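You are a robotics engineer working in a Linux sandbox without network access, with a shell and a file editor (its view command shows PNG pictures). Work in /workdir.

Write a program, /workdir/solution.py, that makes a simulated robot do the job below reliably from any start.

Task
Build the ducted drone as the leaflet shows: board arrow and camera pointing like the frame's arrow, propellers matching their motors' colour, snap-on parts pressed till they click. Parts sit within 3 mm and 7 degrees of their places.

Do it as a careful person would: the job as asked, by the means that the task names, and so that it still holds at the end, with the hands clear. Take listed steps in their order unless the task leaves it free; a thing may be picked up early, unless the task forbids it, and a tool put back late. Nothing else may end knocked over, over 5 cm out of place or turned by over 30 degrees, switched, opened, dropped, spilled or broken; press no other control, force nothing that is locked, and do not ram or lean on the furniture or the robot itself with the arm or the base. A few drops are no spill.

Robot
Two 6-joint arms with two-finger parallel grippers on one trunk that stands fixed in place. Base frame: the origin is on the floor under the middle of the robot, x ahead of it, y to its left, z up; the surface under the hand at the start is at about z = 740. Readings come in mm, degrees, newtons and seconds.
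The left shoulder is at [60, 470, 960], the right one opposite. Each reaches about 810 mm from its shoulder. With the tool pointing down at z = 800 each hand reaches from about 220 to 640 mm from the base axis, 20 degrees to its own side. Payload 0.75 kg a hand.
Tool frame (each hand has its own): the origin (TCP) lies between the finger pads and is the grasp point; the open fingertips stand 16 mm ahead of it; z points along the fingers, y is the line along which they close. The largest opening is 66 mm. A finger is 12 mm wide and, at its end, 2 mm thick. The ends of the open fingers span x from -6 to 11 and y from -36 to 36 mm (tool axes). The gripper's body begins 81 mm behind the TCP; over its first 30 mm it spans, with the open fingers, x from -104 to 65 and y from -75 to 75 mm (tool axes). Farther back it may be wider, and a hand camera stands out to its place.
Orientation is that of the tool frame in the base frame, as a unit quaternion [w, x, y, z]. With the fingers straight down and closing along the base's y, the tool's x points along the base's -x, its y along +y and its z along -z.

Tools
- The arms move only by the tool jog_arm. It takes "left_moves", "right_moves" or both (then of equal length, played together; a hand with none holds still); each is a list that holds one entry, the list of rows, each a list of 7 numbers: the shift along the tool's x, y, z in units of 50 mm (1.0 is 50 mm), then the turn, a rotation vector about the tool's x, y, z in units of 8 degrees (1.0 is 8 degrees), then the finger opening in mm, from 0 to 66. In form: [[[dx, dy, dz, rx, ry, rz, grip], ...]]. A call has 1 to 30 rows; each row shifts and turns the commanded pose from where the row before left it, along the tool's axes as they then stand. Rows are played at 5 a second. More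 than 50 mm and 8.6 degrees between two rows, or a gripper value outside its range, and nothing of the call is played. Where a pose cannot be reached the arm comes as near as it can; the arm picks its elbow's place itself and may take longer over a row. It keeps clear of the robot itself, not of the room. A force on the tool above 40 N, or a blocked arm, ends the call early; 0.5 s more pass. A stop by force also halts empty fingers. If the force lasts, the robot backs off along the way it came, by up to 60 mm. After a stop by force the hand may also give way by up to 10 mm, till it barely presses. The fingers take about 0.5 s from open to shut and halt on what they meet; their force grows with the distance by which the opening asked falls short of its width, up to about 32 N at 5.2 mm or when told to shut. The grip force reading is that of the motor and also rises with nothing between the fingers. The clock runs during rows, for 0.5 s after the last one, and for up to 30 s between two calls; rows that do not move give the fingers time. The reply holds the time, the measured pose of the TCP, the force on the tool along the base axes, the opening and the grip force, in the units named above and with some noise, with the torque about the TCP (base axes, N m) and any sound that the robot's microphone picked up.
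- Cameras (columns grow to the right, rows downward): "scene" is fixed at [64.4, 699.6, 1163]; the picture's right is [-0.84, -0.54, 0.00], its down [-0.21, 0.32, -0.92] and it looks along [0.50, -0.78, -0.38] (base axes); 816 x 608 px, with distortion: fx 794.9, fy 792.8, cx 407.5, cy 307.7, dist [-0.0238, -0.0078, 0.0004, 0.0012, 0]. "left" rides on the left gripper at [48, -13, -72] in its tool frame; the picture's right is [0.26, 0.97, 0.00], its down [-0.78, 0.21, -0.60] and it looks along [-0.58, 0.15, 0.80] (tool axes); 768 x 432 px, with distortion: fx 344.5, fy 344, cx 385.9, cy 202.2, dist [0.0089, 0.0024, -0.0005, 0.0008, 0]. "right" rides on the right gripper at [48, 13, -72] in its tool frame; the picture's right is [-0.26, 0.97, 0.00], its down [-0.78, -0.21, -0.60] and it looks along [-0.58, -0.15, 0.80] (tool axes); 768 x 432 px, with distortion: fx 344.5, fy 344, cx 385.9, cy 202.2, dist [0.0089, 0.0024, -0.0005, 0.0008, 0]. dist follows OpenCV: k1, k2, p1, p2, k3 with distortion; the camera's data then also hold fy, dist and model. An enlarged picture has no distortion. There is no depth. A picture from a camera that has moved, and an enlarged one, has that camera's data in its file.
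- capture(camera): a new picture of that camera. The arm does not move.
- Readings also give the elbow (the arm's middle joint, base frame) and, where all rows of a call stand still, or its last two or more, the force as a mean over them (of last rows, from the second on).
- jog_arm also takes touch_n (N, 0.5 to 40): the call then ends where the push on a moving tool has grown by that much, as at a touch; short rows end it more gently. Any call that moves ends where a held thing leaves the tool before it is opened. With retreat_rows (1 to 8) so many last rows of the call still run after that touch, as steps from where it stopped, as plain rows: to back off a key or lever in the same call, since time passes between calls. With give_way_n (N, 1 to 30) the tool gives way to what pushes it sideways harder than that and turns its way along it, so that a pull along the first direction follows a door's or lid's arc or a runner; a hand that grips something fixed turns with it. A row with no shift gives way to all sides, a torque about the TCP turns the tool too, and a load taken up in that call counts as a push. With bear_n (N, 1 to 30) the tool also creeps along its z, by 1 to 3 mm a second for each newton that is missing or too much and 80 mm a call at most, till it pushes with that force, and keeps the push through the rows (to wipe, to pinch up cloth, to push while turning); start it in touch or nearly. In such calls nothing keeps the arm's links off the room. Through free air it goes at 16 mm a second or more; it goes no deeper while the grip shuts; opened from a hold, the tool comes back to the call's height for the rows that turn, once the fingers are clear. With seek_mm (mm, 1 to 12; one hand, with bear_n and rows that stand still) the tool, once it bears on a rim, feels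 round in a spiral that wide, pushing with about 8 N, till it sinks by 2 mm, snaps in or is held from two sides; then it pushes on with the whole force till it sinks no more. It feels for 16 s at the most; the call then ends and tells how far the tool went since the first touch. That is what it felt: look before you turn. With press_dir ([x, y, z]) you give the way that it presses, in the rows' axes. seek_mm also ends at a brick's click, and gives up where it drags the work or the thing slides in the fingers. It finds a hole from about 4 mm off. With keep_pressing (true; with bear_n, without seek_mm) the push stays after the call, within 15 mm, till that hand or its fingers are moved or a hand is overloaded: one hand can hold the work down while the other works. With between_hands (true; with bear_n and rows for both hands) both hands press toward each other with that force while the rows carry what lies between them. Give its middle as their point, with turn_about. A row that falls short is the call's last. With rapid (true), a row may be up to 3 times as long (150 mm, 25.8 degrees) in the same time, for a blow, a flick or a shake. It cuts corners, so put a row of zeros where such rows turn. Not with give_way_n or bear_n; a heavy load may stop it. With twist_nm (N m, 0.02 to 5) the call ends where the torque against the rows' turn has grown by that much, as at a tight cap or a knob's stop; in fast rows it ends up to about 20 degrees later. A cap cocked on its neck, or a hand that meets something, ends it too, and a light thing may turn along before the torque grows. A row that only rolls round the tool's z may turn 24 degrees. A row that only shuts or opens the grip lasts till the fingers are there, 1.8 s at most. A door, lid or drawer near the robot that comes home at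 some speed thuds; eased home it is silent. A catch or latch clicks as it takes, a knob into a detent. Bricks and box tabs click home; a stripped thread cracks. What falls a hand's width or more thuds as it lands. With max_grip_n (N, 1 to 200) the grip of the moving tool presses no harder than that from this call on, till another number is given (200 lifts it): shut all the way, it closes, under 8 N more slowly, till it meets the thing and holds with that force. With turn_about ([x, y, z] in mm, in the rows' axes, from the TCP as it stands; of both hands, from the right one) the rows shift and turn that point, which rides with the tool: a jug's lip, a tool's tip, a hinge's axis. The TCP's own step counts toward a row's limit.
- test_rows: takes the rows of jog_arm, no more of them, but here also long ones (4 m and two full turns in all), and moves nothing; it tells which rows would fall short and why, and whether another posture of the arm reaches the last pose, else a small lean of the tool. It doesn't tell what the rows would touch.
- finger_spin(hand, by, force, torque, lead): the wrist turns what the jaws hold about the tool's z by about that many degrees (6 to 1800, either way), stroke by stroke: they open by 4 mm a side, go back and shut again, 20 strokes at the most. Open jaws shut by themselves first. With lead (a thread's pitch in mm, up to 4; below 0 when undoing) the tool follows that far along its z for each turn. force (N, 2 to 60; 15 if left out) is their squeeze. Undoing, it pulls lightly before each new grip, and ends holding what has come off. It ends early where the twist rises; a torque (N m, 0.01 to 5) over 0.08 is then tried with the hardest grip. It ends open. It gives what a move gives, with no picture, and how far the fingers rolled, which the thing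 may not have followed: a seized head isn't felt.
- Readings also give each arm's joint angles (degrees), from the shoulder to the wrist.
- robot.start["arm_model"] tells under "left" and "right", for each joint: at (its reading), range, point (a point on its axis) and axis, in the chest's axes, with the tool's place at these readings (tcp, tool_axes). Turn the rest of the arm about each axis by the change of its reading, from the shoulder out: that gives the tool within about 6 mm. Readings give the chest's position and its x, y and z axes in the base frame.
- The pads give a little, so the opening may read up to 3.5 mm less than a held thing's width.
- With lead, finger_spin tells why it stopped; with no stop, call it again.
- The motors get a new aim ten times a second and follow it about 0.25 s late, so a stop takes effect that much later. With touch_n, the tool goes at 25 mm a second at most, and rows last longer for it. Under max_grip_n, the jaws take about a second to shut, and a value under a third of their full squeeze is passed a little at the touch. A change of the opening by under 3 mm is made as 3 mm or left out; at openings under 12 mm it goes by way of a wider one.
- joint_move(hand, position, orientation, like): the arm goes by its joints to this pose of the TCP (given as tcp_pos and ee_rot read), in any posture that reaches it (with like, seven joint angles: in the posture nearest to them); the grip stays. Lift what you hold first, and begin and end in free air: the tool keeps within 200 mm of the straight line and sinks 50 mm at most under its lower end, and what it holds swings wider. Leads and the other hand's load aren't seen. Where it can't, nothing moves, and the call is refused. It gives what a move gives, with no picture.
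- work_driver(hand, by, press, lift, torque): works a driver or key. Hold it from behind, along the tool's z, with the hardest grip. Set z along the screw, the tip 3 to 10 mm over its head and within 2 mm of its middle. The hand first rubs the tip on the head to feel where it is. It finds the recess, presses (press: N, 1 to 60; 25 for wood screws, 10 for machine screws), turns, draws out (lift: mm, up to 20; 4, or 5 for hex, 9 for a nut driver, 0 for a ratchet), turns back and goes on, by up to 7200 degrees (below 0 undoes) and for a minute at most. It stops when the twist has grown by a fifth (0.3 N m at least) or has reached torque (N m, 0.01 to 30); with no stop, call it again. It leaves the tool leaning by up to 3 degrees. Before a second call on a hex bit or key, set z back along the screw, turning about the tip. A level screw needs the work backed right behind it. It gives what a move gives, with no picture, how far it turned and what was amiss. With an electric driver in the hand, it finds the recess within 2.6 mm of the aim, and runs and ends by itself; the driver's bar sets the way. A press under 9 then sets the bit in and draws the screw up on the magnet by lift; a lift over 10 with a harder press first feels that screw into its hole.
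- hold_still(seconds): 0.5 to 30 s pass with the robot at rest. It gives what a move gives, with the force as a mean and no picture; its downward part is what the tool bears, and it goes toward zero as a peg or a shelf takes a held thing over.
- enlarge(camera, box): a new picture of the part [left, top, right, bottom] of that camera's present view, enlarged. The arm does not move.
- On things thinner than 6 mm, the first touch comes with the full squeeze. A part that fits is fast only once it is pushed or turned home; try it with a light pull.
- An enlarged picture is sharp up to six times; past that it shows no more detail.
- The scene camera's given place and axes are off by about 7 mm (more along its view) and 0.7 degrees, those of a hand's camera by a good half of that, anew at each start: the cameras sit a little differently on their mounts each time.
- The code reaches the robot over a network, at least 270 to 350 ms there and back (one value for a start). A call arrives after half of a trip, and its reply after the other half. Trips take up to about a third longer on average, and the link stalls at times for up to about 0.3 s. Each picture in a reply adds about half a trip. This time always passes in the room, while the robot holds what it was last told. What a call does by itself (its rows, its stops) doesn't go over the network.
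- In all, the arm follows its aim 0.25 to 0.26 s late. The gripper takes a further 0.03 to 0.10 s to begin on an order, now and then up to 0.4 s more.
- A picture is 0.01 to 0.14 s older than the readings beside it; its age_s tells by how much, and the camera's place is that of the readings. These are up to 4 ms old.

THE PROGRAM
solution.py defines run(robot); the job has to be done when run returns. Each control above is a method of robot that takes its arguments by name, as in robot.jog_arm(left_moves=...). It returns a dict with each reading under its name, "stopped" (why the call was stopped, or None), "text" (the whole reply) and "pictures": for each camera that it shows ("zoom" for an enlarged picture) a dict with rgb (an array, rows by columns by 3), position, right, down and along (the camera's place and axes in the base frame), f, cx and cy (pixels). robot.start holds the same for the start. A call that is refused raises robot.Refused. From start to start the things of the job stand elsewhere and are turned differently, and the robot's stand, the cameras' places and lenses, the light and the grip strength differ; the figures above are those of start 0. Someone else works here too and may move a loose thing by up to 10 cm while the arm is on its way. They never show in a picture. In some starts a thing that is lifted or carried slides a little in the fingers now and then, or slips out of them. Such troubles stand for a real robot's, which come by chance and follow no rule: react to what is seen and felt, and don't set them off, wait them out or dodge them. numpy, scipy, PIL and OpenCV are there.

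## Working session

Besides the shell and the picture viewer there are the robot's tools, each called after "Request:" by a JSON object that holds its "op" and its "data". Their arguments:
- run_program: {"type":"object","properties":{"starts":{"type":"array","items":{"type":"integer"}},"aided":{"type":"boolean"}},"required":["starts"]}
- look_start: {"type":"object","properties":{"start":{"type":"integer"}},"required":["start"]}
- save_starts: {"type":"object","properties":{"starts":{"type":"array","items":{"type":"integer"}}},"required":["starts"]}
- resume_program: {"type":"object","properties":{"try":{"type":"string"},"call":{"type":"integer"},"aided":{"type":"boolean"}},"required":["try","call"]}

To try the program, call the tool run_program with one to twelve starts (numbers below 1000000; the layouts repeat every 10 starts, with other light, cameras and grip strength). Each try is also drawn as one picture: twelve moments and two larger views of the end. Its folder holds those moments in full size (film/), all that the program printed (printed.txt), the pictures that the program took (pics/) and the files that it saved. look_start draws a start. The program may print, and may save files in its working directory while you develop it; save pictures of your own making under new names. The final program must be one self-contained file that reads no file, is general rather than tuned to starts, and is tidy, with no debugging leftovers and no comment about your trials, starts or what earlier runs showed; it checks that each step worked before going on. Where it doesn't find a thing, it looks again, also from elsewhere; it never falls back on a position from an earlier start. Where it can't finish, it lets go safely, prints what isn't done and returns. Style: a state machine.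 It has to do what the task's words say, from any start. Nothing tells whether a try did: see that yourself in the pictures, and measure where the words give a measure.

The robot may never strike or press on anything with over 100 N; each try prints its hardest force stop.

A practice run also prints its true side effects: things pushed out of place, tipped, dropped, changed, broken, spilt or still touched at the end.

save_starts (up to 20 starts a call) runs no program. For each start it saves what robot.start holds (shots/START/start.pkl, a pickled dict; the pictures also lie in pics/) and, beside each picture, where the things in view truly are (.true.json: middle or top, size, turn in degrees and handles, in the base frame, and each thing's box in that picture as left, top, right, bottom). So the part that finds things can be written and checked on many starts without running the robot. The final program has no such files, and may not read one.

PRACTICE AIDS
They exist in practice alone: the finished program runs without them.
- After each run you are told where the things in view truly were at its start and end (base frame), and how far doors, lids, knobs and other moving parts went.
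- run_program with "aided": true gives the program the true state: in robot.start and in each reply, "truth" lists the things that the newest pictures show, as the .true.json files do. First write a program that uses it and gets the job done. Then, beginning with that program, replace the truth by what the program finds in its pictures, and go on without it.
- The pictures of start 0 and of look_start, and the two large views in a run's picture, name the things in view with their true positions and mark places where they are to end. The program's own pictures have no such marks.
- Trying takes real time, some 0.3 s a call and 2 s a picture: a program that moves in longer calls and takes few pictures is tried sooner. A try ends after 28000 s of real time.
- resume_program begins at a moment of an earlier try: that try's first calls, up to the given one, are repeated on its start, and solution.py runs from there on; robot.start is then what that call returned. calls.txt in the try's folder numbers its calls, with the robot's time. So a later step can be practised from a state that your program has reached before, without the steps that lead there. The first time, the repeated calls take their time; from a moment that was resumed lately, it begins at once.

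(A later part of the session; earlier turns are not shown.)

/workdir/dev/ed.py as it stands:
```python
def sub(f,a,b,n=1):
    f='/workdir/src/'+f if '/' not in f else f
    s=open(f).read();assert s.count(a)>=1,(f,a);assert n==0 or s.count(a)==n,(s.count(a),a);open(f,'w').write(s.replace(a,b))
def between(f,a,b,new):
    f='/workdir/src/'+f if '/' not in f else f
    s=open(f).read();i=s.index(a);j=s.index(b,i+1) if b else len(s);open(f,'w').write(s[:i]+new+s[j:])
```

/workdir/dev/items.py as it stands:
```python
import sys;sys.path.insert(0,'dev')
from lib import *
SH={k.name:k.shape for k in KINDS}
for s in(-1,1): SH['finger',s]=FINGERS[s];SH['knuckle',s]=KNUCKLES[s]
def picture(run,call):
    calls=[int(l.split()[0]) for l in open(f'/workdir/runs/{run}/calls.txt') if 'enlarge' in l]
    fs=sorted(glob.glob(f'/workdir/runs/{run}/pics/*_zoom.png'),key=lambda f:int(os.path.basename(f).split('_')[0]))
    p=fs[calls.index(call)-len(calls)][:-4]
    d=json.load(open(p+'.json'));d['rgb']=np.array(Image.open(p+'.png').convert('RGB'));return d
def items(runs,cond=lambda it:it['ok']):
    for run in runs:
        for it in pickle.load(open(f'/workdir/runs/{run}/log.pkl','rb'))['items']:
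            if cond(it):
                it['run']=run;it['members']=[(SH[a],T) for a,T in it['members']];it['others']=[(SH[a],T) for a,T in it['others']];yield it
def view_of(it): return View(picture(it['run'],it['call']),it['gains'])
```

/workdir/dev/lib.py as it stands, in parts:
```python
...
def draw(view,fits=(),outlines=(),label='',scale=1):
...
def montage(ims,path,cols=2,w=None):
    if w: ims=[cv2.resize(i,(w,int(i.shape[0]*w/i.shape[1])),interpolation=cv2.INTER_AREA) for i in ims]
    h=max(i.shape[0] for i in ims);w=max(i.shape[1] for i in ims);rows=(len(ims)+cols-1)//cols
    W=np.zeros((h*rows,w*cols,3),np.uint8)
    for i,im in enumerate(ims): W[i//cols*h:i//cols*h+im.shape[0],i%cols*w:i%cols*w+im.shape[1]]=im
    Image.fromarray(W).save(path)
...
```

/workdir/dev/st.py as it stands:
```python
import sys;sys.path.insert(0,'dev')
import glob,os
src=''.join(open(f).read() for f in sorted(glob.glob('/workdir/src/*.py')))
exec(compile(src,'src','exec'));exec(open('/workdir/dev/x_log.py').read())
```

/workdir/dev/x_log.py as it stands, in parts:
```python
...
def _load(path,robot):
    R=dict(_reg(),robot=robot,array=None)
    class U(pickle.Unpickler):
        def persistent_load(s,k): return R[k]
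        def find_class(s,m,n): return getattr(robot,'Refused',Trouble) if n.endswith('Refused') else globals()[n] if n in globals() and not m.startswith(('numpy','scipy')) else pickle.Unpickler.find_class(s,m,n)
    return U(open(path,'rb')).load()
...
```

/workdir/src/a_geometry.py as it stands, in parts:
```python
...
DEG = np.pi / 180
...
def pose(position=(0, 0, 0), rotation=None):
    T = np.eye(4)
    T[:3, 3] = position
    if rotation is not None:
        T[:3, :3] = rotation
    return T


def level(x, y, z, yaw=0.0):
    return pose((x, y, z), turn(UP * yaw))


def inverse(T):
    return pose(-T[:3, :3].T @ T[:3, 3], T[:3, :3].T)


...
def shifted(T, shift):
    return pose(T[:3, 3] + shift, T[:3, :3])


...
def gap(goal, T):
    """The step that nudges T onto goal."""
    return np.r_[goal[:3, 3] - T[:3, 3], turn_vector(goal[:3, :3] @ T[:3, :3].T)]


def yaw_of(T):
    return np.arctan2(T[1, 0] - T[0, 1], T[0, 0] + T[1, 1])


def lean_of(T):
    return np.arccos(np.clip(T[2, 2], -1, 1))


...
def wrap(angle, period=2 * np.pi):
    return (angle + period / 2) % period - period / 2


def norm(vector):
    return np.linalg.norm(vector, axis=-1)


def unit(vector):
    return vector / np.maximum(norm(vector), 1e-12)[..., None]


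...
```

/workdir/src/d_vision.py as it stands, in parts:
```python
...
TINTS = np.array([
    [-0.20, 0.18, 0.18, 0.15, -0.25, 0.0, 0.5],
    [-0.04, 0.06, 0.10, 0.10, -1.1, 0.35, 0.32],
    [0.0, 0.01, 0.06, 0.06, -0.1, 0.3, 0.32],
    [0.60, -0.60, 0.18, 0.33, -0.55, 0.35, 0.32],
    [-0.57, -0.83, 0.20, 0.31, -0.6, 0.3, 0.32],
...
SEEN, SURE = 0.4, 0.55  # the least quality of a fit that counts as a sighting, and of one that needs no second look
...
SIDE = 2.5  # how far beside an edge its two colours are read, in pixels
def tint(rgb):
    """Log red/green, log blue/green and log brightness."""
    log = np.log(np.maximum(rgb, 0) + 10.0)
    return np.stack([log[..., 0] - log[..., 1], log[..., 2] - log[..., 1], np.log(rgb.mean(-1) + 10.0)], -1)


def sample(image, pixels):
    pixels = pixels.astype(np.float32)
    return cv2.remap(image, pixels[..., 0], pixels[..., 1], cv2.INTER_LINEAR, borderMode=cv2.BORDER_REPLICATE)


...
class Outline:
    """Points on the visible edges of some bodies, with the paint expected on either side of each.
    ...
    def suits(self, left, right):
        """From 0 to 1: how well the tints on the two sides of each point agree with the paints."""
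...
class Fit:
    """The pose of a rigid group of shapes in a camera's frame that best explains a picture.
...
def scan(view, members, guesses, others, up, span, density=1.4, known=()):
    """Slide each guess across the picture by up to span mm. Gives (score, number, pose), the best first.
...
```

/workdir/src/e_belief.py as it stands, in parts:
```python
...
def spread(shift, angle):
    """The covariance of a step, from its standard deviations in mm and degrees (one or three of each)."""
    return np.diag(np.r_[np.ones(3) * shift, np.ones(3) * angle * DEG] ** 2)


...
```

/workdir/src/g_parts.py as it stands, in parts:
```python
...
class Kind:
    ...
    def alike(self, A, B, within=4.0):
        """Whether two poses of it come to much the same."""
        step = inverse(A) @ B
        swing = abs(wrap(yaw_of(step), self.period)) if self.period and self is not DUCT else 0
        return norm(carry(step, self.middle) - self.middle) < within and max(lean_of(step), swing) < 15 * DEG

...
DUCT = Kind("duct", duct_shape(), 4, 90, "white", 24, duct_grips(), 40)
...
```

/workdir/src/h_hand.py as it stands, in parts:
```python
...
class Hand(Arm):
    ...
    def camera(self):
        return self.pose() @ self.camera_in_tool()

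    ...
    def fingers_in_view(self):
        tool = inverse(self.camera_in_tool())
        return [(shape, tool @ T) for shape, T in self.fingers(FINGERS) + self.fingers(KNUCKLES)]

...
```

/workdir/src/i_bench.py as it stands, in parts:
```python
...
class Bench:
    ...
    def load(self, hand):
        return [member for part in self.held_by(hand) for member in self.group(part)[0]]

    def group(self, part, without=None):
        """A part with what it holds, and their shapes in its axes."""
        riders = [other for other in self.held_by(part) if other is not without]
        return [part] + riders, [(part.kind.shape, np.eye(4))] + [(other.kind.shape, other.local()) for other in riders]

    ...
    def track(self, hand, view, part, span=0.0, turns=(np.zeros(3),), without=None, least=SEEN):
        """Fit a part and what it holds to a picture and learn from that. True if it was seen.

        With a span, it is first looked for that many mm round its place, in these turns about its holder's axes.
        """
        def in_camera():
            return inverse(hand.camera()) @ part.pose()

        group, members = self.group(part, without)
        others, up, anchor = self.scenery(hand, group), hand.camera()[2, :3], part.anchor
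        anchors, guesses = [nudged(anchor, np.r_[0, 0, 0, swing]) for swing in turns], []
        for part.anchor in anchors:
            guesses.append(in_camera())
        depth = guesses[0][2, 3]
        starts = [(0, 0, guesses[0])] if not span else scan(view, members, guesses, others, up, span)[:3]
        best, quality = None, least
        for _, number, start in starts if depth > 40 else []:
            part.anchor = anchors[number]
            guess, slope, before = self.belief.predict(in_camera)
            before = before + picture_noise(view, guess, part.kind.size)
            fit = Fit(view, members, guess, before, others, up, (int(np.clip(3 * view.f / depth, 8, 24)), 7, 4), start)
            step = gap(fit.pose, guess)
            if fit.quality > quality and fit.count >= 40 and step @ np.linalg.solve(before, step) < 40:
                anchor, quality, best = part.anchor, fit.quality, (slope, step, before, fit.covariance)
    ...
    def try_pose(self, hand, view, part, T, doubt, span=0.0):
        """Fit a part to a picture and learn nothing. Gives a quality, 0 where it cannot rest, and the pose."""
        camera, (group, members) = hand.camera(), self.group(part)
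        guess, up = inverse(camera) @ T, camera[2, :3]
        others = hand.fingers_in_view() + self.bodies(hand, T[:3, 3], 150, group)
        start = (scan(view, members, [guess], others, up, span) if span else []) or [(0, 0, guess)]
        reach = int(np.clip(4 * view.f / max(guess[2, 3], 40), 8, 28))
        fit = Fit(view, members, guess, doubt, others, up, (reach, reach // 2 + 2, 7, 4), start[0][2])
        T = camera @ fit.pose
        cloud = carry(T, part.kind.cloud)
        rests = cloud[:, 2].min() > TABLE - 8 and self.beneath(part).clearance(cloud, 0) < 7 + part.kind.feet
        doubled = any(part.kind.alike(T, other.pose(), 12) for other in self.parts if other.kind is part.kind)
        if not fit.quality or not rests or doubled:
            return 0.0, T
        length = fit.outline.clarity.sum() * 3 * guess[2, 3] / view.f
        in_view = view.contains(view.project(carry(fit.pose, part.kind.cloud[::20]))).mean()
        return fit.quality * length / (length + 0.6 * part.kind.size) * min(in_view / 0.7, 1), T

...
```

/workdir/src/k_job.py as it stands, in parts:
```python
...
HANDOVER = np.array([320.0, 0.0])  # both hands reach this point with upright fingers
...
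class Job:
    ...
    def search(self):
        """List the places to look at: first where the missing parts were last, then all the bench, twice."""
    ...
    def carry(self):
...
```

View /tmp/a.png

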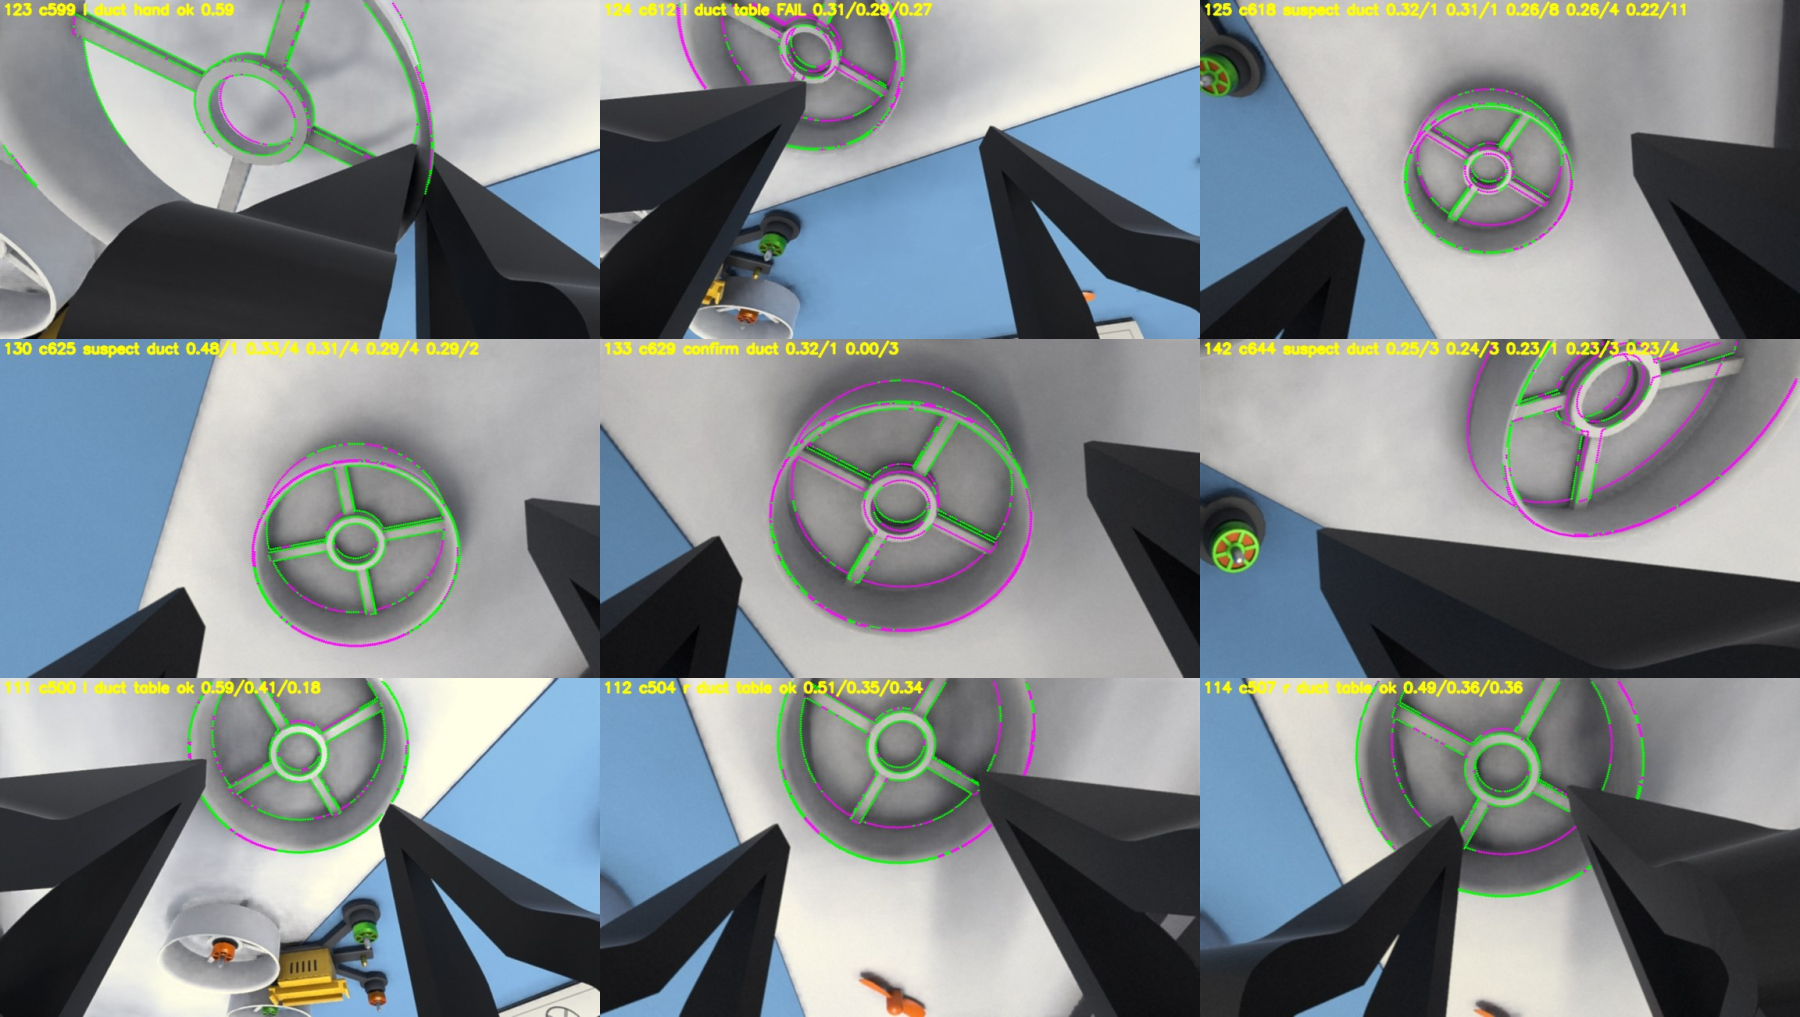

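```bash
cd /workdir && cat > /tmp/q.py <<'E'
import sys;sys.path.insert(0,'dev')
from items import *
runs=[os.path.basename(d) for d in sorted(glob.glob('runs/027_*')+glob.glob('runs/025_*'))]
S=[]
for it in items(runs,lambda it:it['kind']=='duct' and it['where'] in('table','hand')):
    try: v=view_of(it)
    except Exception as e: print(it['run'],it['n'],e);continue
    w=v.read@it['pose'];it['xy']=w[:3,3]
    S.append(dict({k:x for k,x in it.items() if k not in('members','others')}))
pickle.dump(S,open('/tmp/ducts.pkl','wb'))
print(len(S))
for name,c in (('hand-over table',lambda i:i['where']=='table' and norm(i['xy'][:2]-HANDOVER)<25),('left hand',lambda i:i['where']=='hand' and i['side']=='left'),('right hand',lambda i:i['where']=='hand' and i['side']=='right'),('other ok',lambda i:i['where']=='table' and i['ok'] and norm(i['xy'][:2]-HANDOVER)>25),('other fail',lambda i:i['where']=='table' and not i['ok'] and norm(i['xy'][:2]-HANDOVER)>25)):
    q=[i['q'] for i in S if c(i)];print(name,len(q),np.percentile(q,[0,2,10,50,90,98,100]))
E
time python3 /tmp/q.py; sed -n '/def poses_at/,/def try_pose/p' src/i_bench.py; grep -n "def duct_shape" -A16 src/c_models.py; grep -n "PAINTS =" src/*.py
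```

```text
944
hand-over table 118 [0.31 0.48 0.5  0.58 0.64 0.65 0.67]
left hand 64 [0.16 0.18 0.38 0.51 0.58 0.6  0.61]
right hand 221 [0.47 0.49 0.51 0.61 0.71 0.74 0.8 ]
other ok 412 [0.45 0.56 0.64 0.77 0.87 0.9  0.91]
other fail 129 [0.   0.03 0.05 0.1  0.16 0.43 0.54]
    def poses_at(self, hand, part, point):
        """Try a part in all attitudes where a ray hints at it, and vary the best. Gives (quality, pose), best first."""
        kind, camera = part.kind, hand.camera()
        world, (group, members) = inverse(camera), self.group(part)
        span, spot = 8 + 0.6 * kind.radius, on_level(camera, point, TABLE + 20)
        view = hand.picture(spot + (1.4 * kind.size + span) * np.r_[np.eye(3)[:2], -np.eye(3)[:2]])
        known, random = self.bodies(hand, spot, 200, group), np.random.default_rng(0)

        def tried(poses, span, density, count):
            guesses = [world @ T for T in poses]
            results = scan(view, members, guesses, hand.fingers_in_view(), world[:3, 2], span, density, known)
            return [self.try_pose(hand, view, part, camera @ T, spread(12, 15)) for _, _, T in results[:count]]

        def placed(rotation, lift):
            mark = rotation[:, 2] * kind.paint_height
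            return pose(on_level(camera, point, kind.resting(0, 0, rotation)[2, 3] + mark[2] + lift) - mark, rotation)

        def varied(T):
            step = np.r_[unit(T[:3, 3] - camera[:3, 3]) * random.normal(0, 7), random.normal(0, 9 * DEG, 3)]
            return nudged(T @ level(0, 0, 0, random.uniform(-45, 45) * DEG * (kind is DUCT)), step)

        crowded = any(norm(other.place() - spot) < other.kind.radius + kind.size + 15 for other in self.parts)
        fits = tried([placed(turn(UP * yaw), 0) for yaw in kind.yaws(6)], span, 1.4, 3)
        poses = [placed(rotation, lift) for rotation in kind.attitudes() for lift in ((6, 28) if crowded else (0,))]
        fits += tried(poses, span, 6.5 / np.sqrt(kind.size), 24)
        for _ in range(3):
            fits = distinct(kind, fits)
            if fits and 0.15 < fits[0][0] < 0.7:
                fits += [fit for _, T in fits[:3] for fit in tried([varied(T) for _ in range(40)], 9, 1.4, 3)]
        return distinct(kind, fits)

    def try_pose(self, hand, view, part, T, doubt, span=0.0):
64:def duct_shape():
65-    s = Shape()
66-    outer, inner, lip, foot, top = 42.63, 40.89, 43.76, 0, 25.81
67-    wall = [(outer, foot), (outer, top - 3), (lip, top - 0.7), (lip - 0.3, top - 0.1), (lip - 0.9, top),
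68-            (lip - 1.6, top - 0.5), (inner + 0.3, top - 2), (inner, top - 5), (inner, foot), (outer, foot)]
69-    s.lathe(wall, "white", sides=48, caps=(False, False))
70-    hub, bore, high = 13.53, 10.25, 6.64
71-    s.lathe([(bore, 0), (hub, 0), (hub, high), (bore, high), (bore, 0)], "white", sides=24, caps=(False, False))
72-    half, low, up = 2.35, 0, 3.03
73-    for k in range(4):
74-        s.box((12, 41), (-half, half), (low, up), "white", level(0, 0, 0, (k + 0.5) * np.pi / 2))
75-    return s.done()
76-
77-
78-def propeller_shape(colour):
79-    s = Shape()
80-    hub, shoulder, dome = 6.37, 11.41, 4.65
src/b_shape.py:3:PAINTS = ["ground", "black", "white", "orange", "green", "yellow", "red", "blue", "gold", "steel", "label", "gloss"]
real	0m16.439s
user	0m14.298s
sys	0m1.110s
```

```bash
cd /workdir && cat > /tmp/q2.py <<'E'
import sys;sys.path.insert(0,'dev')
from items import *
S=pickle.load(open('/tmp/ducts.pkl','rb'));xy={(i['run'],i['n']):i['xy'] for i in S}
runs=sorted({i['run'] for i in S})
old=Outline.suits
def parts(self,left,right):
    doubt = np.where(self.paint[0] == self.paint[1], 0.2, np.hypot(*TINTS[self.paint, 6]))
    return (right[..., 2] - left[..., 2] - self.step[:, None]) / doubt[:, None]
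rows={}
for it in items(runs,lambda it:it['kind']=='duct' and it['ok'] and it['where']=='table'):
    g='bare' if norm(xy[it['run'],it['n']][:2]-HANDOVER)<25 else 'mat' if xy[it['run'],it['n']][0]>450 else None
    if g is None or len(rows.get(g,[]))>60: continue
    v=view_of(it);o=Outline(v,[(s,it['pose']@T) for s,T in it['members']],it['others'],it['up'],3.0)
    l,r=(tint(sample(v.rgb,(o.pixels+s*SIDE*o.across)[:,None])) for s in(-1,1))
    su=o.suits(l,r)[:,0];Outline.suits=lambda s,a,b:1.0
    pl,me=o.search(v,4);Outline.suits=old;h=(me*(abs(pl)<1.5)).max(1)
    pl,me=o.search(v,4);h2=(me*(abs(pl)<1.5)).max(1)
    gr=np.r_[l[o.paint[0]==0,0],r[o.paint[1]==0,0]];wall=np.r_[l[(o.paint[0]==2)&(o.rise[0]<.3),0],r[(o.paint[1]==2)&(o.rise[1]<.3),0]];top=np.r_[l[(o.paint[0]==2)&(o.rise[0]>.7),0],r[(o.paint[1]==2)&(o.rise[1]>.7),0]]
    w=o.clarity/o.clarity.sum()
    rows.setdefault(g,[]).append(np.r_[it['q'],w@h2,w@h,w@su,w@(h>0.05),w@parts(o,l,r)[:,0]**2,np.median(gr,0)[:2],np.median(wall,0)[:2],np.median(top,0)[:2]])
for g,r in rows.items(): print(g,'q hits contrast suits anypeak stepmis | ground wall top');print(np.percentile(r,[5,50,95],0))
E
python3 /tmp/q2.py
```

```text
mat q hits contrast suits anypeak stepmis | ground wall top
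[[ 0.63  0.64  0.7   0.93  0.93  0.27 -0.27  0.21 -0.1   0.07 -0.   -0.06]
 [ 0.76  0.78  0.81  0.97  0.96  0.53 -0.25  0.23 -0.08  0.11  0.   -0.01]
 [ 0.88  0.88  0.91  0.99  0.99  0.81 -0.24  0.26 -0.05  0.14  0.01  0.01]]
bare q hits contrast suits anypeak stepmis | ground wall top
[[ 0.5   0.51  0.58  0.81  0.87  0.24 -0.01 -0.   -0.01 -0.01  0.   -0.03]
 [ 0.59  0.6   0.7   0.86  0.95  0.35  0.    0.01 -0.    0.02  0.01 -0.01]
 [ 0.65  0.66  0.76  0.91  0.98  0.47  0.01  0.03  0.01  0.04  0.02 -0.  ]]
```

```bash
cd /workdir && cat > /tmp/q3.py <<'E'
import sys;sys.path.insert(0,'dev')
from items import *
it=next(items(['027_start55'],lambda it:it['n']==124));v=view_of(it);print(v.f,it['guess'][:3,3],np.sqrt(np.diag(it['cov'])))
ims=[]
for a in (0,-10,10,-20,20,-30,30,-40,40):
    g=it['guess']@level(0,0,0,a*DEG);out=[]
    for re in((int(np.clip(3*v.f/g[2,3],8,24)),7,4),(7,4)):
        f=Fit(v,it['members'],g,it['cov'],it['others'],it['up'],re);out+=[round(f.quality,2),(v.read[:3,:3]@gap(f.pose,g)[:3]).round(1)]
    s=scan(v,it['members'],[g],it['others'],it['up'],45)[0];print(a,*out,'scan',round(s[0],2),(v.read[:3,:3]@gap(s[2],g)[:3]).round(1))
    if a==0: ims=[draw(v,outlines=[Outline(v,[(DUCT.shape,g)],it['others'],it['up'],6)]),draw(v,[f]),draw(v)]
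montage(ims,'/tmp/a.png',2)
E
python3 /tmp/q3.py
```

```text
347.8 [-43.56 -51.01 132.13] [33.75 27.23 19.89  0.    0.13  0.18]
0 0.55 [-0.8  0.3 -0.6] 0.56 [-0.9  0.3 -0.6] scan 0.58 [-2.9  2.9 -1.4]
-10 0.42 [-0.8  0.3 -0.7] 0.41 [-0.8  0.3 -0.7] scan 0.54 [-2.9  2.9 -1.4]
10 0.4 [-0.8  0.3 -0.6] 0.4 [-0.8  0.3 -0.6] scan 0.52 [-3.4  1.8 -1. ]
-20 0.41 [-0.8  0.3 -0.6] 0.4 [-0.8  0.3 -0.6] scan 0.46 [-1.8  2.4 -1.1]
20 0.37 [-0.8  0.3 -0.6] 0.37 [-0.8  0.3 -0.6] scan 0.42 [-3.4  1.8 -1. ]
-30 0.37 [-0.8  0.3 -0.6] 0.38 [-0.8  0.3 -0.6] scan 0.42 [-2.9  2.9 -1.4]
30 0.33 [-0.8  0.3 -0.6] 0.33 [-0.8  0.3 -0.6] scan 0.4 [-2.9  2.9 -1.4]
-40 0.36 [-0.8  0.3 -0.6] 0.35 [-0.8  0.3 -0.6] scan 0.4 [-2.9  2.9 -1.4]
40 0.36 [-0.8  0.3 -0.6] 0.36 [-0.8  0.3 -0.6] scan 0.4 [-2.9  2.9 -1.4]
```

View /tmp/a.png

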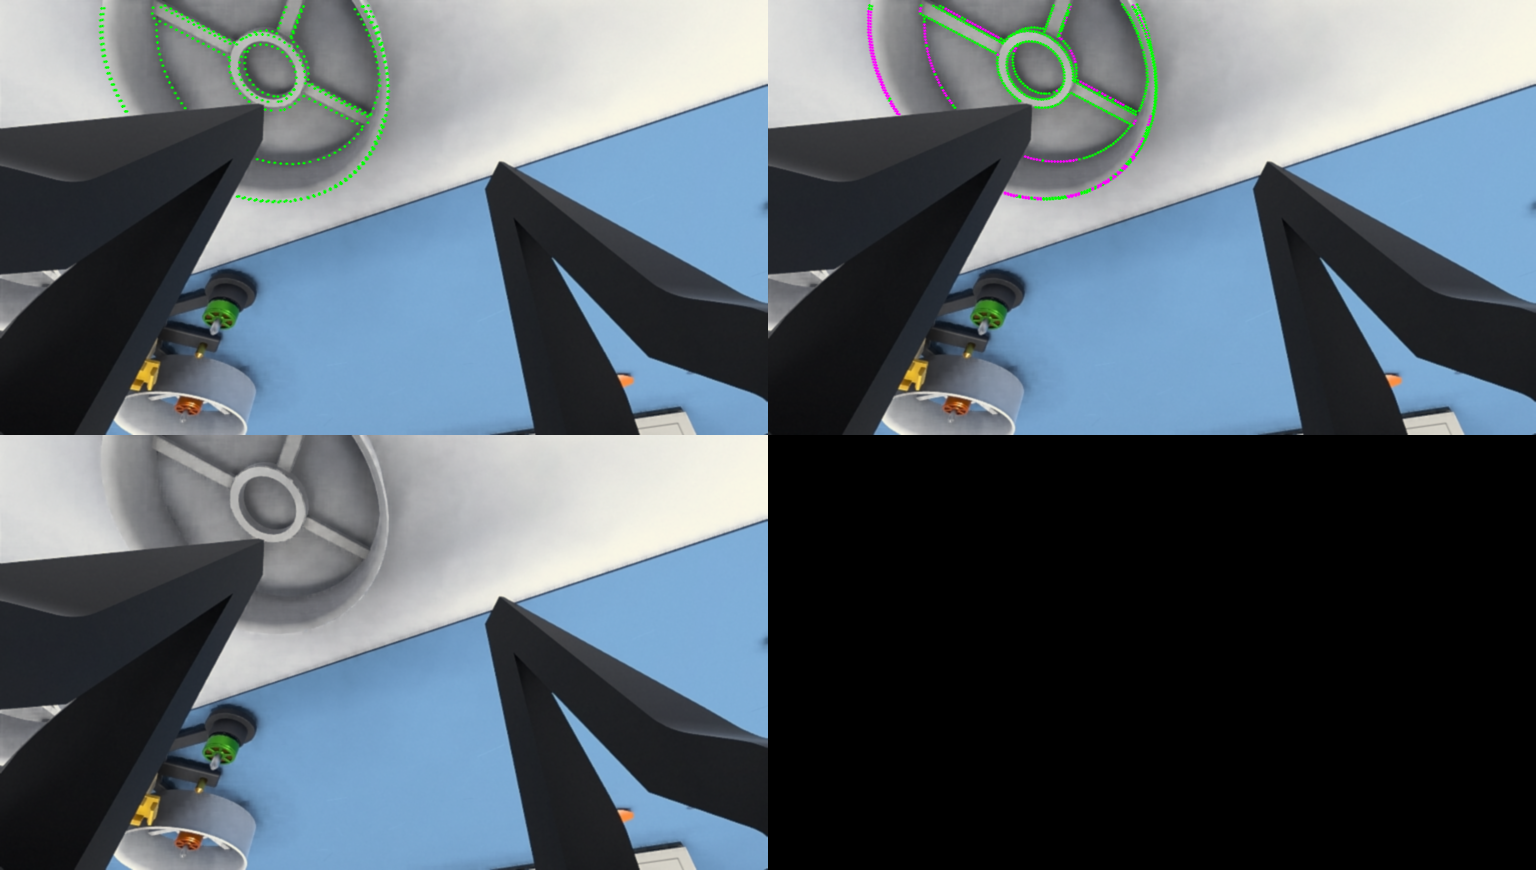

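```bash
cd /workdir && cat dev/hunt.py; ls runs/027_start55/*.pkl | grep -E "suspect|confirm" | head -12; ls runs/0*/state_*_confirm.pkl | wc -l;  ls runs/02[56789]*/state_*_confirm.pkl | wc -l
```

```text
# replays the first picture(s) of saved hunts: hunt.py run:call[:index] ...
import sys,re,time;sys.path.insert(0,'dev')
from items import picture
exec(open('dev/st.py').read())
class Fake:
    def enlarge(s,**k): return dict(pictures=dict(zoom=picture(s.run,s.call)),text='')
ims=[]
for a in sys.argv[1:]:
    run,call,*idx=a.split(':');call=int(call);F=Fake();F.run=run
    for i in map(int,idx or [0]):
        J=_load(f'runs/{run}/state_{call}_suspect.pkl',F);pts=pickle.load(open(f'runs/{run}/arg_{call}_suspect.pkl','rb'))
        line=next(l for l in open(f'runs/{run}/log.txt') if re.search(rf' c{call+1+i} suspect',l));name=re.search(r'suspect (\D+) \d',line).group(1)
        part=next(p for p in J.bench.lost if p.kind.name==name);F.call=call+1+i;t0=time.process_time();_LOG['trials']=[]
        fits=J.bench.poses_at(J.active,part,pts[i])
        print(a,i,name,' '.join(f'{q:.2f}/{lean_of(T)/DEG:.0f}' for q,T in fits[:4]),carry(fits[0][1],part.kind.middle).round() if fits else '',f'cpu {time.process_time()-t0:.0f}','| was',re.search(r'\d\.\d\d/\d+',line).group(0),line.split('|')[1].split('cpu')[0],flush=True)
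        q,T,fit,view=max(_LOG['trials'],key=lambda t:t[0]);ims.append(cv2.resize(_draw(view,fit,f'{a} {i} {q:.2f}'),(512,288)))
while len(ims)%3: ims.append(ims[0]*0)
cv2.imwrite('/tmp/h%s.png'%os.environ.get('K',''),np.vstack([np.hstack(ims[i:i+3]) for i in range(0,len(ims),3)]))
runs/027_start55/arg_617_suspect.pkl
runs/027_start55/arg_623_suspect.pkl
runs/027_start55/arg_628_confirm.pkl
runs/027_start55/arg_631_suspect.pkl
runs/027_start55/arg_637_suspect.pkl
runs/027_start55/arg_643_suspect.pkl
runs/027_start55/arg_648_confirm.pkl
runs/027_start55/arg_652_suspect.pkl
runs/027_start55/arg_657_confirm.pkl
runs/027_start55/arg_660_suspect.pkl
runs/027_start55/arg_666_suspect.pkl
runs/027_start55/arg_671_confirm.pkl
164
60
```

```bash
cd /workdir && cat > dev/conf.py <<'E'
# replays saved confirms: conf.py runprefix ...
import sys,re,time,glob;sys.path.insert(0,'dev')
from items import picture
args=sys.argv[1:]
exec(open('dev/st.py').read())
class Fake:
    def enlarge(s,**k): return dict(pictures=dict(zoom=picture(s.run,s.call)),text='')
for f in sorted(sum((glob.glob(f'runs/{a}*/state_*_confirm.pkl') for a in args),[])):
    run=f.split('/')[1];call=int(f.split('_')[-2]);F=Fake();F.run=run;F.call=call+1
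    try: J=_load(f,F)
    except Exception as e: print(run,call,'unloadable');continue
    sus=pickle.load(open(f'runs/{run}/arg_{call}_confirm.pkl','rb'));L=open(f'runs/{run}/log.txt').read().split('\n')
    i=next((i for i,l in enumerate(L) if re.search(rf' c{call+1} confirm',l)),None)
    if i is None: continue
    name=re.search(r'confirm (\D+) \d',L[i]).group(1);part=next(p for p in J.bench.lost if p.kind.name==name);_LOG['trials']=[]
    b=J.bench;hand=J.active;view=hand.picture(np.concatenate([carry(T,part.kind.shape.points) for _,T in sus[:3]]),border=14)
    new=[b.try_pose(hand,view,part,T,spread(6,6),12) for _,T in sus];k=int(np.argmax([q+s[0] for (q,_),s in zip(new,sus)]))
    was=re.search(r'\d\.\d\d/\d+',L[i]).group(0)
    print(run[:3]+run[9:],call,name[:8],f'first {sus[k][0]:.2f} now {new[k][0]:.2f}/{lean_of(new[k][1])/DEG:.0f}',carry(new[k][1],part.kind.middle).round(),'was',was,L[i+2].replace('HUNT ->','').replace('| truth','').strip()[:70],flush=True)
E
cat dev/st.py | head -20; cat > /tmp/e.py <<'E'
import sys; sys.path.insert(0,'dev')
from ed import *
sub('src/i_bench.py','''        starts = [(0, 0, guesses[0])] if not span else scan(view, members, guesses, others, up, span)[:3]
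''','''        starts = [(0, 0, guesses[0])] + (scan(view, members, guesses, others, up, span)[:3] if span else [])
''',1)
sub('src/i_bench.py','''        With a span, it is first looked for that many mm round its place''','''        With a span, it is also looked for that many mm round its place''',1)
sub('src/i_bench.py','''        start = (scan(view, members, [guess], others, up, span) if span else []) or [(0, 0, guess)]
        reach = int(np.clip(4 * view.f / max(guess[2, 3], 40), 8, 28))
        fit = Fit(view, members, guess, doubt, others, up, (reach, reach // 2 + 2, 7, 4), start[0][2])
''','''        starts = [guess] + [start for _, _, start in (scan(view, members, [guess], others, up, span) if span else [])]
        reach = int(np.clip(4 * view.f / max(guess[2, 3], 40), 8, 28))
        fit = max((Fit(view, members, guess, doubt, others, up, (reach, reach // 2 + 2, 7, 4), start)
                   for start in starts), key=lambda fit: fit.quality)
''',1)
E
python3 /tmp/e.py; python3 dev/build.py dev/x_log.py; time python3 dev/conf.py 025 026 027
```

```text
import sys;sys.path.insert(0,'dev')
import glob,os
src=''.join(open(f).read() for f in sorted(glob.glob('/workdir/src/*.py')))
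exec(compile(src,'src','exec'));exec(open('/workdir/dev/x_log.py').read())
2430 lines
02522 558 duct first 0.42 now 0.49/0 [320.  -2. 753.] was 0.49/0 at [320.  -2. 753.] lean 0
02533 548 duct first 0.39 now 0.51/1 [331.  -2. 753.] was 0.51/1 at [331.  -2. 753.] lean 0
02536 459 duct first 0.57 now 0.59/7 [ 347. -144.  757.] was 0.63/7 at [ 347. -144.  758.] lean 7
02641 1302 battery first 0.66 now 0.54/82 [ 451. -170.  783.] was 0.54/82 at [ 451. -170.  783.] lean 82  [451.0, -173.0, 784.0] tilt 80
02641 1376 battery first 0.81 now 0.75/1 [ 539. -280.  749.] was 0.77/1 at [ 540. -280.  749.] lean 0  [539.0, -283.0, 749.0] tilt 0
02641 1467 antenna first 0.80 now 0.77/87 [502. 150. 745.] was 0.77/87 at [502. 152. 748.] lean 87  [502.0, 148.0, 748.0] tilt 87
02641 1501 antenna first 0.77 now 0.77/86 [469. 128. 745.] was 0.77/86 at [470. 129. 748.] lean 86  [469.0, 126.0, 748.0] tilt 87
02641 442 duct first 0.70 now 0.67/1 [411.  57. 753.] was 0.68/0 at [411.  57. 753.] lean 0  [408.0, 51.0, 753.0] tilt 0
02641 638 duct first 0.70 now 0.67/0 [413. -98. 761.] was 0.67/0 at [413. -98. 761.] lean 0  [413.0, -101.0, 761.0] tilt 0
02641 742 green pr first 0.62 now 0.62/87 [311.  58. 746.] was 0.62/87 at [311.  58. 747.] lean 87  [313.0, 56.0, 746.0] tilt 87
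02641 789 green pr first 0.66 now 0.67/87 [313.  69. 746.] was 0.67/87 at [313.  69. 747.] lean 87  [313.0, 64.0, 746.0] tilt 87
02641 839 green pr first 0.69 now 0.66/0 [309.  60. 748.] was 0.66/0 at [309.  60. 748.] lean 0  [309.0, 55.0, 748.0] tilt 0
02641 938 orange p first 0.59 now 0.54/87 [338.  -4. 746.] was 0.54/87 at [338.  -4. 747.] lean 87  [339.0, -6.0, 746.0] tilt 87
02641 988 orange p first 0.64 now 0.53/0 [ 369. -350.  748.] was 0.53/0 at [ 369. -350.  748.] lean 0  [368.0, -352.0, 748.0] tilt 0
02643 1096 orange p first 0.62 now 0.62/0 [ 488. -187.  774.] was 0.62/0 at [ 488. -187.  774.] lean 0  [485.0, -188.0, 773.0] tilt 0
02643 1151 orange p first 0.63 now 0.62/161 [ 477. -202.  757.] was 0.62/161 at [ 477. -202.  757.] lean 161  [475.0, -205.0, 759.0] tilt 160
02643 1190 orange p first 0.55 now 0.47/139 [ 475. -202.  757.] was 0.48/140 at [ 475. -202.  757.] lean 139  [472.0, -203.0, 757.0] tilt 139
02643 272 canopy first 0.70 now 0.69/0 [ 408. -174.  762.] was 0.69/0 at [ 408. -174.  762.] lean 0  [404.0, -177.0, 763.0] tilt 0
02643 653 duct first 0.54 now 0.48/0 [344. -10. 753.] was 0.47/0 at [344. -10. 753.] lean 0  [342.0, -13.0, 753.0] tilt 0
02643 698 duct first 0.59 now 0.53/0 [370. -38. 753.] was 0.53/0 at [370. -38. 753.] lean 0  [367.0, -40.0, 753.0] tilt 0
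02644 1006 green pr first 0.56 now 0.52/87 [ 366. -342.  747.] was 0.52/87 at [ 366. -342.  747.] lean 87  [364.0, -345.0, 746.0] tilt 87
02644 1043 green pr first 0.61 now 0.62/87 [ 418. -366.  747.] was 0.60/87 at [ 418. -366.  747.] lean 87  [416.0, -368.0, 746.0] tilt 87
02644 1092 green pr first 0.67 now 0.63/0 [ 419. -359.  749.] was 0.63/0 at [ 419. -359.  748.] lean 0  [417.0, -362.0, 748.0] tilt 0
02644 1187 orange p first 0.63 now 0.62/87 [299. 103. 745.] was 0.62/87 at [299. 104. 747.] lean 87  [298.0, 103.0, 746.0] tilt 87
02644 1232 orange p first 0.65 now 0.60/0 [289. 100. 748.] was 0.60/0 at [289. 100. 748.] lean 0  [288.0, 99.0, 748.0] tilt 0
02644 1603 battery first 0.87 now 0.65/91 [ 482. -389.  748.] was 0.65/90 at [ 482. -390.  749.] lean 91  [480.0, -393.0, 749.0] tilt 90
02644 1639 battery first 0.71 now 0.67/178 [ 503. -423.  751.] was 0.67/178 at [ 503. -423.  750.] lean 178  [501.0, -425.0, 749.0] tilt 180
02644 1714 battery first 0.80 now 0.49/93 [ 500. -409.  747.] was 0.49/93 at [ 500. -410.  750.] lean 93  [498.0, -414.0, 749.0] tilt 90
02644 1761 battery first 0.78 now 0.74/1 [ 498. -418.  750.] was 0.74/1 at [ 498. -418.  749.] lean 0  [496.0, -421.0, 749.0] tilt 0
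02644 1854 antenna first 0.72 now 0.73/89 [413.  32. 744.] was 0.73/89 at [413.  30. 747.] lean 88  [410.0, 26.0, 748.0] tilt 88
02644 186 flight b first 0.74 now 0.63/15 [ 414. -167.  763.] was 0.63/15 at [ 414. -167.  763.] lean 15  [411.0, -171.0, 764.0] tilt 16
02644 1929 antenna first 0.74 now 0.65/89 [338.  37. 746.] was 0.65/89 at [338.  38. 748.] lean 89  [336.0, 37.0, 748.0] tilt 88
02644 387 duct first 0.65 now 0.77/0 [ 467. -269.  754.] was 0.77/0 at [ 467. -269.  753.] lean 0  [463.0, -272.0, 753.0] tilt 0
02644 420 duct first 0.72 now 0.77/0 [ 475. -264.  753.] was 0.77/0 at [ 475. -264.  753.] lean 0  [472.0, -268.0, 753.0] tilt 0
02644 746 duct first 0.75 now 0.80/0 [537.  42. 753.] was 0.80/0 at [537.  42. 753.] lean 0  [535.0, 40.0, 753.0] tilt 0
02644 959 green pr first 0.59 now 0.50/87 [309. -26. 745.] was 0.50/87 at [310. -26. 747.] lean 87  [307.0, -29.0, 746.0] tilt 87
02646 1232 orange p first 0.67 now 0.61/0 [ 492. -185.  775.] was 0.61/0 at [ 492. -185.  775.] lean 0  [493.0, -185.0, 773.0] tilt 0
02646 1332 green pr first 0.65 now 0.64/87 [422.  64. 745.] was 0.64/87 at [422.  64. 746.] lean 87  [420.0, 65.0, 746.0] tilt 87
02646 1384 green pr first 0.65 now 0.62/87 [408.  86. 746.] was 0.61/87 at [408.  86. 747.] lean 87  [405.0, 87.0, 746.0] tilt 87
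02646 1435 green pr first 0.66 now 0.64/0 [400.  80. 749.] was 0.64/0 at [400.  80. 748.] lean 0  [398.0, 81.0, 748.0] tilt 0
02646 1587 battery first 0.45 now 0.06/116 [ 421. -209.  801.] was 0.14/108 rejected
02646 1593 battery first 0.75 now 0.68/2 [ 490. -305.  750.] was 0.68/2 at [ 491. -305.  749.] lean 0  [492.0, -304.0, 749.0] tilt 0
02646 1627 battery first 0.66 now 0.57/48 [ 450. -215.  774.] was 0.58/48 at [ 450. -215.  774.] lean 48  [451.0, -215.0, 775.0] tilt 48
02646 1784 antenna first 0.68 now 0.68/88 [369.   8. 744.] was 0.67/88 at [369.   6. 748.] lean 87  [370.0, 6.0, 748.0] tilt 87
02646 1824 antenna first 0.70 now 0.70/1 [367.  41. 762.] was 0.69/1 at [367.  41. 763.] lean 0  [365.0, 42.0, 762.0] tilt 0
02646 280 canopy first 0.64 now 0.70/179 [ 569. -374.  754.] was 0.69/179 at [ 569. -374.  755.] lean 180  [570.0, -375.0, 754.0] tilt 180
02646 331 canopy first 0.79 now 0.70/90 [ 475. -313.  761.] was 0.70/90 at [ 475. -313.  761.] lean 90  [476.0, -314.0, 762.0] tilt 90
02646 381 canopy first 0.72 now 0.68/0 [ 475. -333.  754.] was 0.68/0 at [ 474. -333.  754.] lean 0  [477.0, -334.0, 754.0] tilt 0
02646 572 duct first 0.69 now 0.66/1 [412.  71. 753.] was 0.66/1 at [412.  72. 753.] lean 0  [408.0, 70.0, 753.0] tilt 0
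02750 423 duct first 0.60 now 0.60/0 [ 331. -164.  762.] was 0.60/0 at [ 331. -164.  762.] lean 0
02754 1207 battery first 0.76 now 0.78/1 [ 498. -338.  750.] was 0.78/1 at [ 498. -338.  749.] lean 0
02755 628 duct first 0.48 now 0.33/1 [319.  -3. 749.] was 0.32/1 rejected
02755 648 duct first 0.36 now 0.00/13 [ 489. -181.  754.] was 0.00/13 rejected
02755 657 duct first 0.42 now 0.16/4 [ 475. -160.  777.] was 0.22/180 rejected
02755 671 duct first 0.31 now 0.05/103 [718. 160. 787.] was 0.05/103 rejected
02755 679 duct first 0.35 now 0.18/44 [674. -81. 781.] was 0.19/134 rejected
02755 706 duct first 0.44 now 0.08/65 [ 368. -129.  783.] was 0.08/64 rejected
02757 135 frame first 0.76 now 0.70/0 [ 539. -125.  758.] was 0.70/0 at [ 539. -125.  757.] lean 0
02757 626 duct first 0.81 now 0.83/5 [ 527. -229.  756.] was 0.83/5 at [ 527. -229.  756.] lean 5
02762 96 duct first 0.65 now 0.56/1 [ 349. -333.  753.] was 0.56/1 at [ 349. -333.  753.] lean 0
real	0m24.619s
user	0m24.092s
sys	0m0.616s
```

```bash
cd /workdir && cat > /tmp/c.py <<'E'
import sys,re;sys.path.insert(0,'dev')
from items import picture,draw,montage
exec(open('dev/st.py').read())
class Fake:
    def enlarge(s,**k): return dict(pictures=dict(zoom=picture(s.run,s.call)),text='')
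F=Fake();F.run='027_start55';call=628;F.call=call+1
J=_load(f'runs/{F.run}/state_{call}_confirm.pkl',F);sus=pickle.load(open(f'runs/{F.run}/arg_{call}_confirm.pkl','rb'))
b=J.bench;hand=J.active;part=b.lost[0];view=hand.picture();cam=hand.camera();up=cam[2,:3];others=hand.fingers_in_view();mem=[(DUCT.shape,np.eye(4))]
T=sus[0][1];g=inverse(cam)@T;print(T[:3,3],view.f,g[:3,3]);s=scan(view,mem,[g],others,up,12)[0][2];print('scan',(cam@s)[:3,3]);ims=[]
for nm,st in(('guess',g),('scan',s)):
    for re_ in((12,8,7,4),(7,4),(4,4)):
        f=Fit(view,mem,g,spread(6,6),others,up,re_,st);print(nm,re_,round(f.quality,2),(cam@f.pose)[:3,3])
for dz in range(-8,9,2):
    st=shifted(s,unit(s[:3,3])*dz);f=Fit(view,mem,g,spread(6,6),others,up,(7,4),st);print(dz,round(f.quality,2),(cam@f.pose)[:3,3],round(yaw_of(cam@f.pose)/DEG));ims.append((f.quality,draw(view,[f])))
montage([max(ims,key=lambda i:i[0])[1],draw(view)],'/tmp/a.png',2)
E
python3 /tmp/c.py
```

```text
[318.38  -3.46 739.37] 719.0 [ -0.65 -36.   205.15]
scan [316.06  -5.18 738.11]
guess (12, 8, 7, 4) 0.44 [318.43  -3.9  739.58]
guess (7, 4) 0.44 [318.43  -3.92 739.62]
guess (4, 4) 0.44 [318.42  -3.93 739.66]
scan (12, 8, 7, 4) 0.33 [318.15  -1.83 733.61]
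scan (7, 4) 0.21 [316.9   -3.79 735.47]
scan (4, 4) 0.21 [316.66  -4.26 736.33]
-8 0.2 [316.38  -5.6  740.06] -9
-6 0.19 [316.57  -4.72 737.86] -9
-4 0.19 [316.55  -4.39 736.72] -8
-2 0.19 [316.66  -4.23 736.31] -8
0 0.21 [316.9   -3.79 735.47] -8
2 0.21 [317.15  -3.54 735.01] -8
4 0.23 [317.19  -3.5  734.96] -8
6 0.22 [317.23  -3.33 734.76] -7
8 0.27 [317.44  -2.89 734.08] -7
```

View /tmp/a.png

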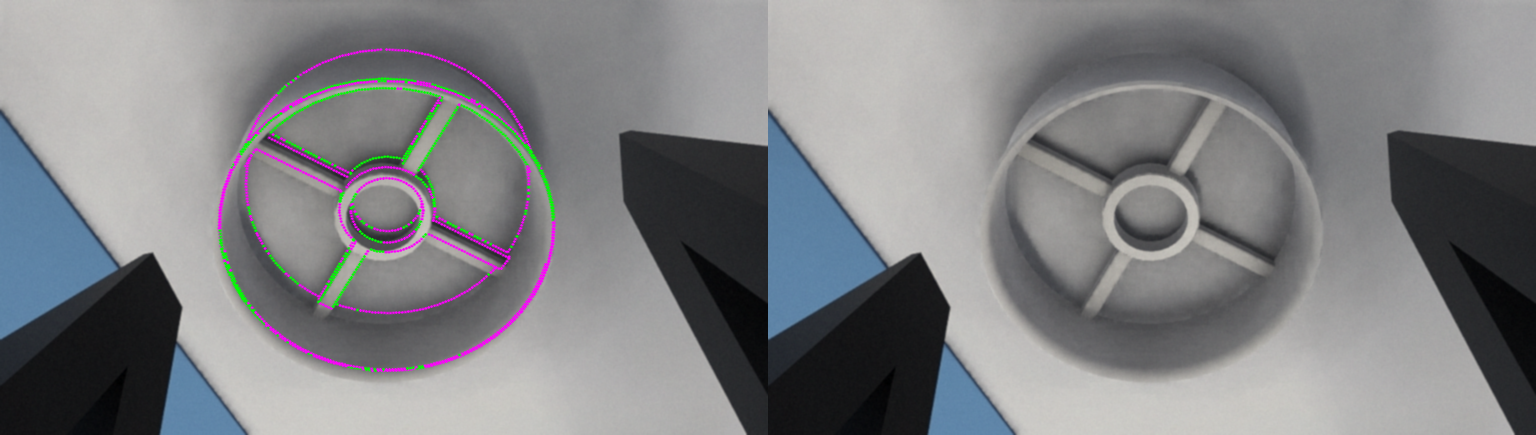

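```bash
cd /workdir && cat > /tmp/q4.py <<'E'
import sys,time;sys.path.insert(0,'dev')
from items import *
S=pickle.load(open('/tmp/ducts.pkl','rb'));xy={(i['run'],i['n']):i['xy'] for i in S}
runs=sorted({i['run'] for i in S})[int(sys.argv[1])::2];rng=np.random.default_rng(1);res=[]
for it in items(runs,lambda it:it['kind']=='duct' and it['ok'] and it['where']=='table' and norm(xy[it['run'],it['n']][:2]-HANDOVER)<25):
    v=view_of(it);T=it['pose'];up=it['up'];M,O=it['members'],it['others'];R=T[:3,:3]
    B=np.kron(np.eye(2),R);cov=B@spread((12,12,1.5),(.5,.5,8))@B.T
    for rep in range(2):
        g=T@level(*rng.uniform(-14,14,2),rng.normal(0,1),rng.uniform(-30,30)*DEG)
        gs=[g@level(0,0,0,a*DEG) for a in(0,-10,10,-20,20,-30,30,-40,40)];re_=(int(np.clip(3*v.f/g[2,3],8,24)),7,4)
        fits=[(Fit(v,M,gs[n],cov,O,up,re_,st),n) for _,n,st in scan(v,M,gs,O,up,24)[:3]]
        f,n=max(fits,key=lambda f:f[0].quality);good=lambda f:norm(f.pose[:3,3]-T[:3,3])<1.2 and DUCT.alike(f.pose,T) and abs(wrap(yaw_of(inverse(T)@f.pose),np.pi/2))<2*DEG
        row=[it['q'],f.quality,good(f)]
        for rad,cnt in((2.5,6),(4,6)):
            h=f
            if f.quality<SURE:
                h=max([f]+[Fit(v,M,gs[n],cov,O,up,re_,shifted(f.pose,rad*np.array([np.cos(a),np.sin(a),0]))) for a in np.arange(cnt)*2*np.pi/cnt],key=lambda f:f.quality)
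            row+=[h.quality,good(h)]
        res.append(row)
        if not row[2]: print(it['run'],it['n'],np.array(row),flush=True)
res=np.array(res);print(len(res),res.mean(0))
E
(python3 /tmp/q4.py 0 > /tmp/o0 2>&1 & python3 /tmp/q4.py 1 > /tmp/o1 2>&1; wait); cat /tmp/o0 /tmp/o1
```

```text
Traceback (most recent call last):
  File "/tmp/q4.py", line 5, in <module>
    for it in items(runs,lambda it:it['kind']=='duct' and it['ok'] and it['where']=='table' and norm(xy[it['run'],it['n']][:2]-HANDOVER)<25):
              ~~~~~^^^^^^^^^^^^^^^^^^^^^^^^^^^^^^^^^^^^^^^^^^^^^^^^^^^^^^^^^^^^^^^^^^^^^^^^^^^^^^^^^^^^^^^^^^^^^^^^^^^^^^^^^^^^^^^^^^^^^^^^^
  File "/workdir/dev/items.py", line 13, in items
    if cond(it):
       ~~~~^^^^
  File "/tmp/q4.py", line 5, in <lambda>
    for it in items(runs,lambda it:it['kind']=='duct' and it['ok'] and it['where']=='table' and norm(xy[it['run'],it['n']][:2]-HANDOVER)<25):
                                                                                                        ~~^^^^^^^
KeyError: 'run'
Traceback (most recent call last):
  File "/tmp/q4.py", line 5, in <module>
    for it in items(runs,lambda it:it['kind']=='duct' and it['ok'] and it['where']=='table' and norm(xy[it['run'],it['n']][:2]-HANDOVER)<25):
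              ~~~~~^^^^^^^^^^^^^^^^^^^^^^^^^^^^^^^^^^^^^^^^^^^^^^^^^^^^^^^^^^^^^^^^^^^^^^^^^^^^^^^^^^^^^^^^^^^^^^^^^^^^^^^^^^^^^^^^^^^^^^^^^
  File "/workdir/dev/items.py", line 13, in items
    if cond(it):
       ~~~~^^^^
  File "/tmp/q4.py", line 5, in <lambda>
    for it in items(runs,lambda it:it['kind']=='duct' and it['ok'] and it['where']=='table' and norm(xy[it['run'],it['n']][:2]-HANDOVER)<25):
                                                                                                        ~~^^^^^^^
KeyError: 'run'
```

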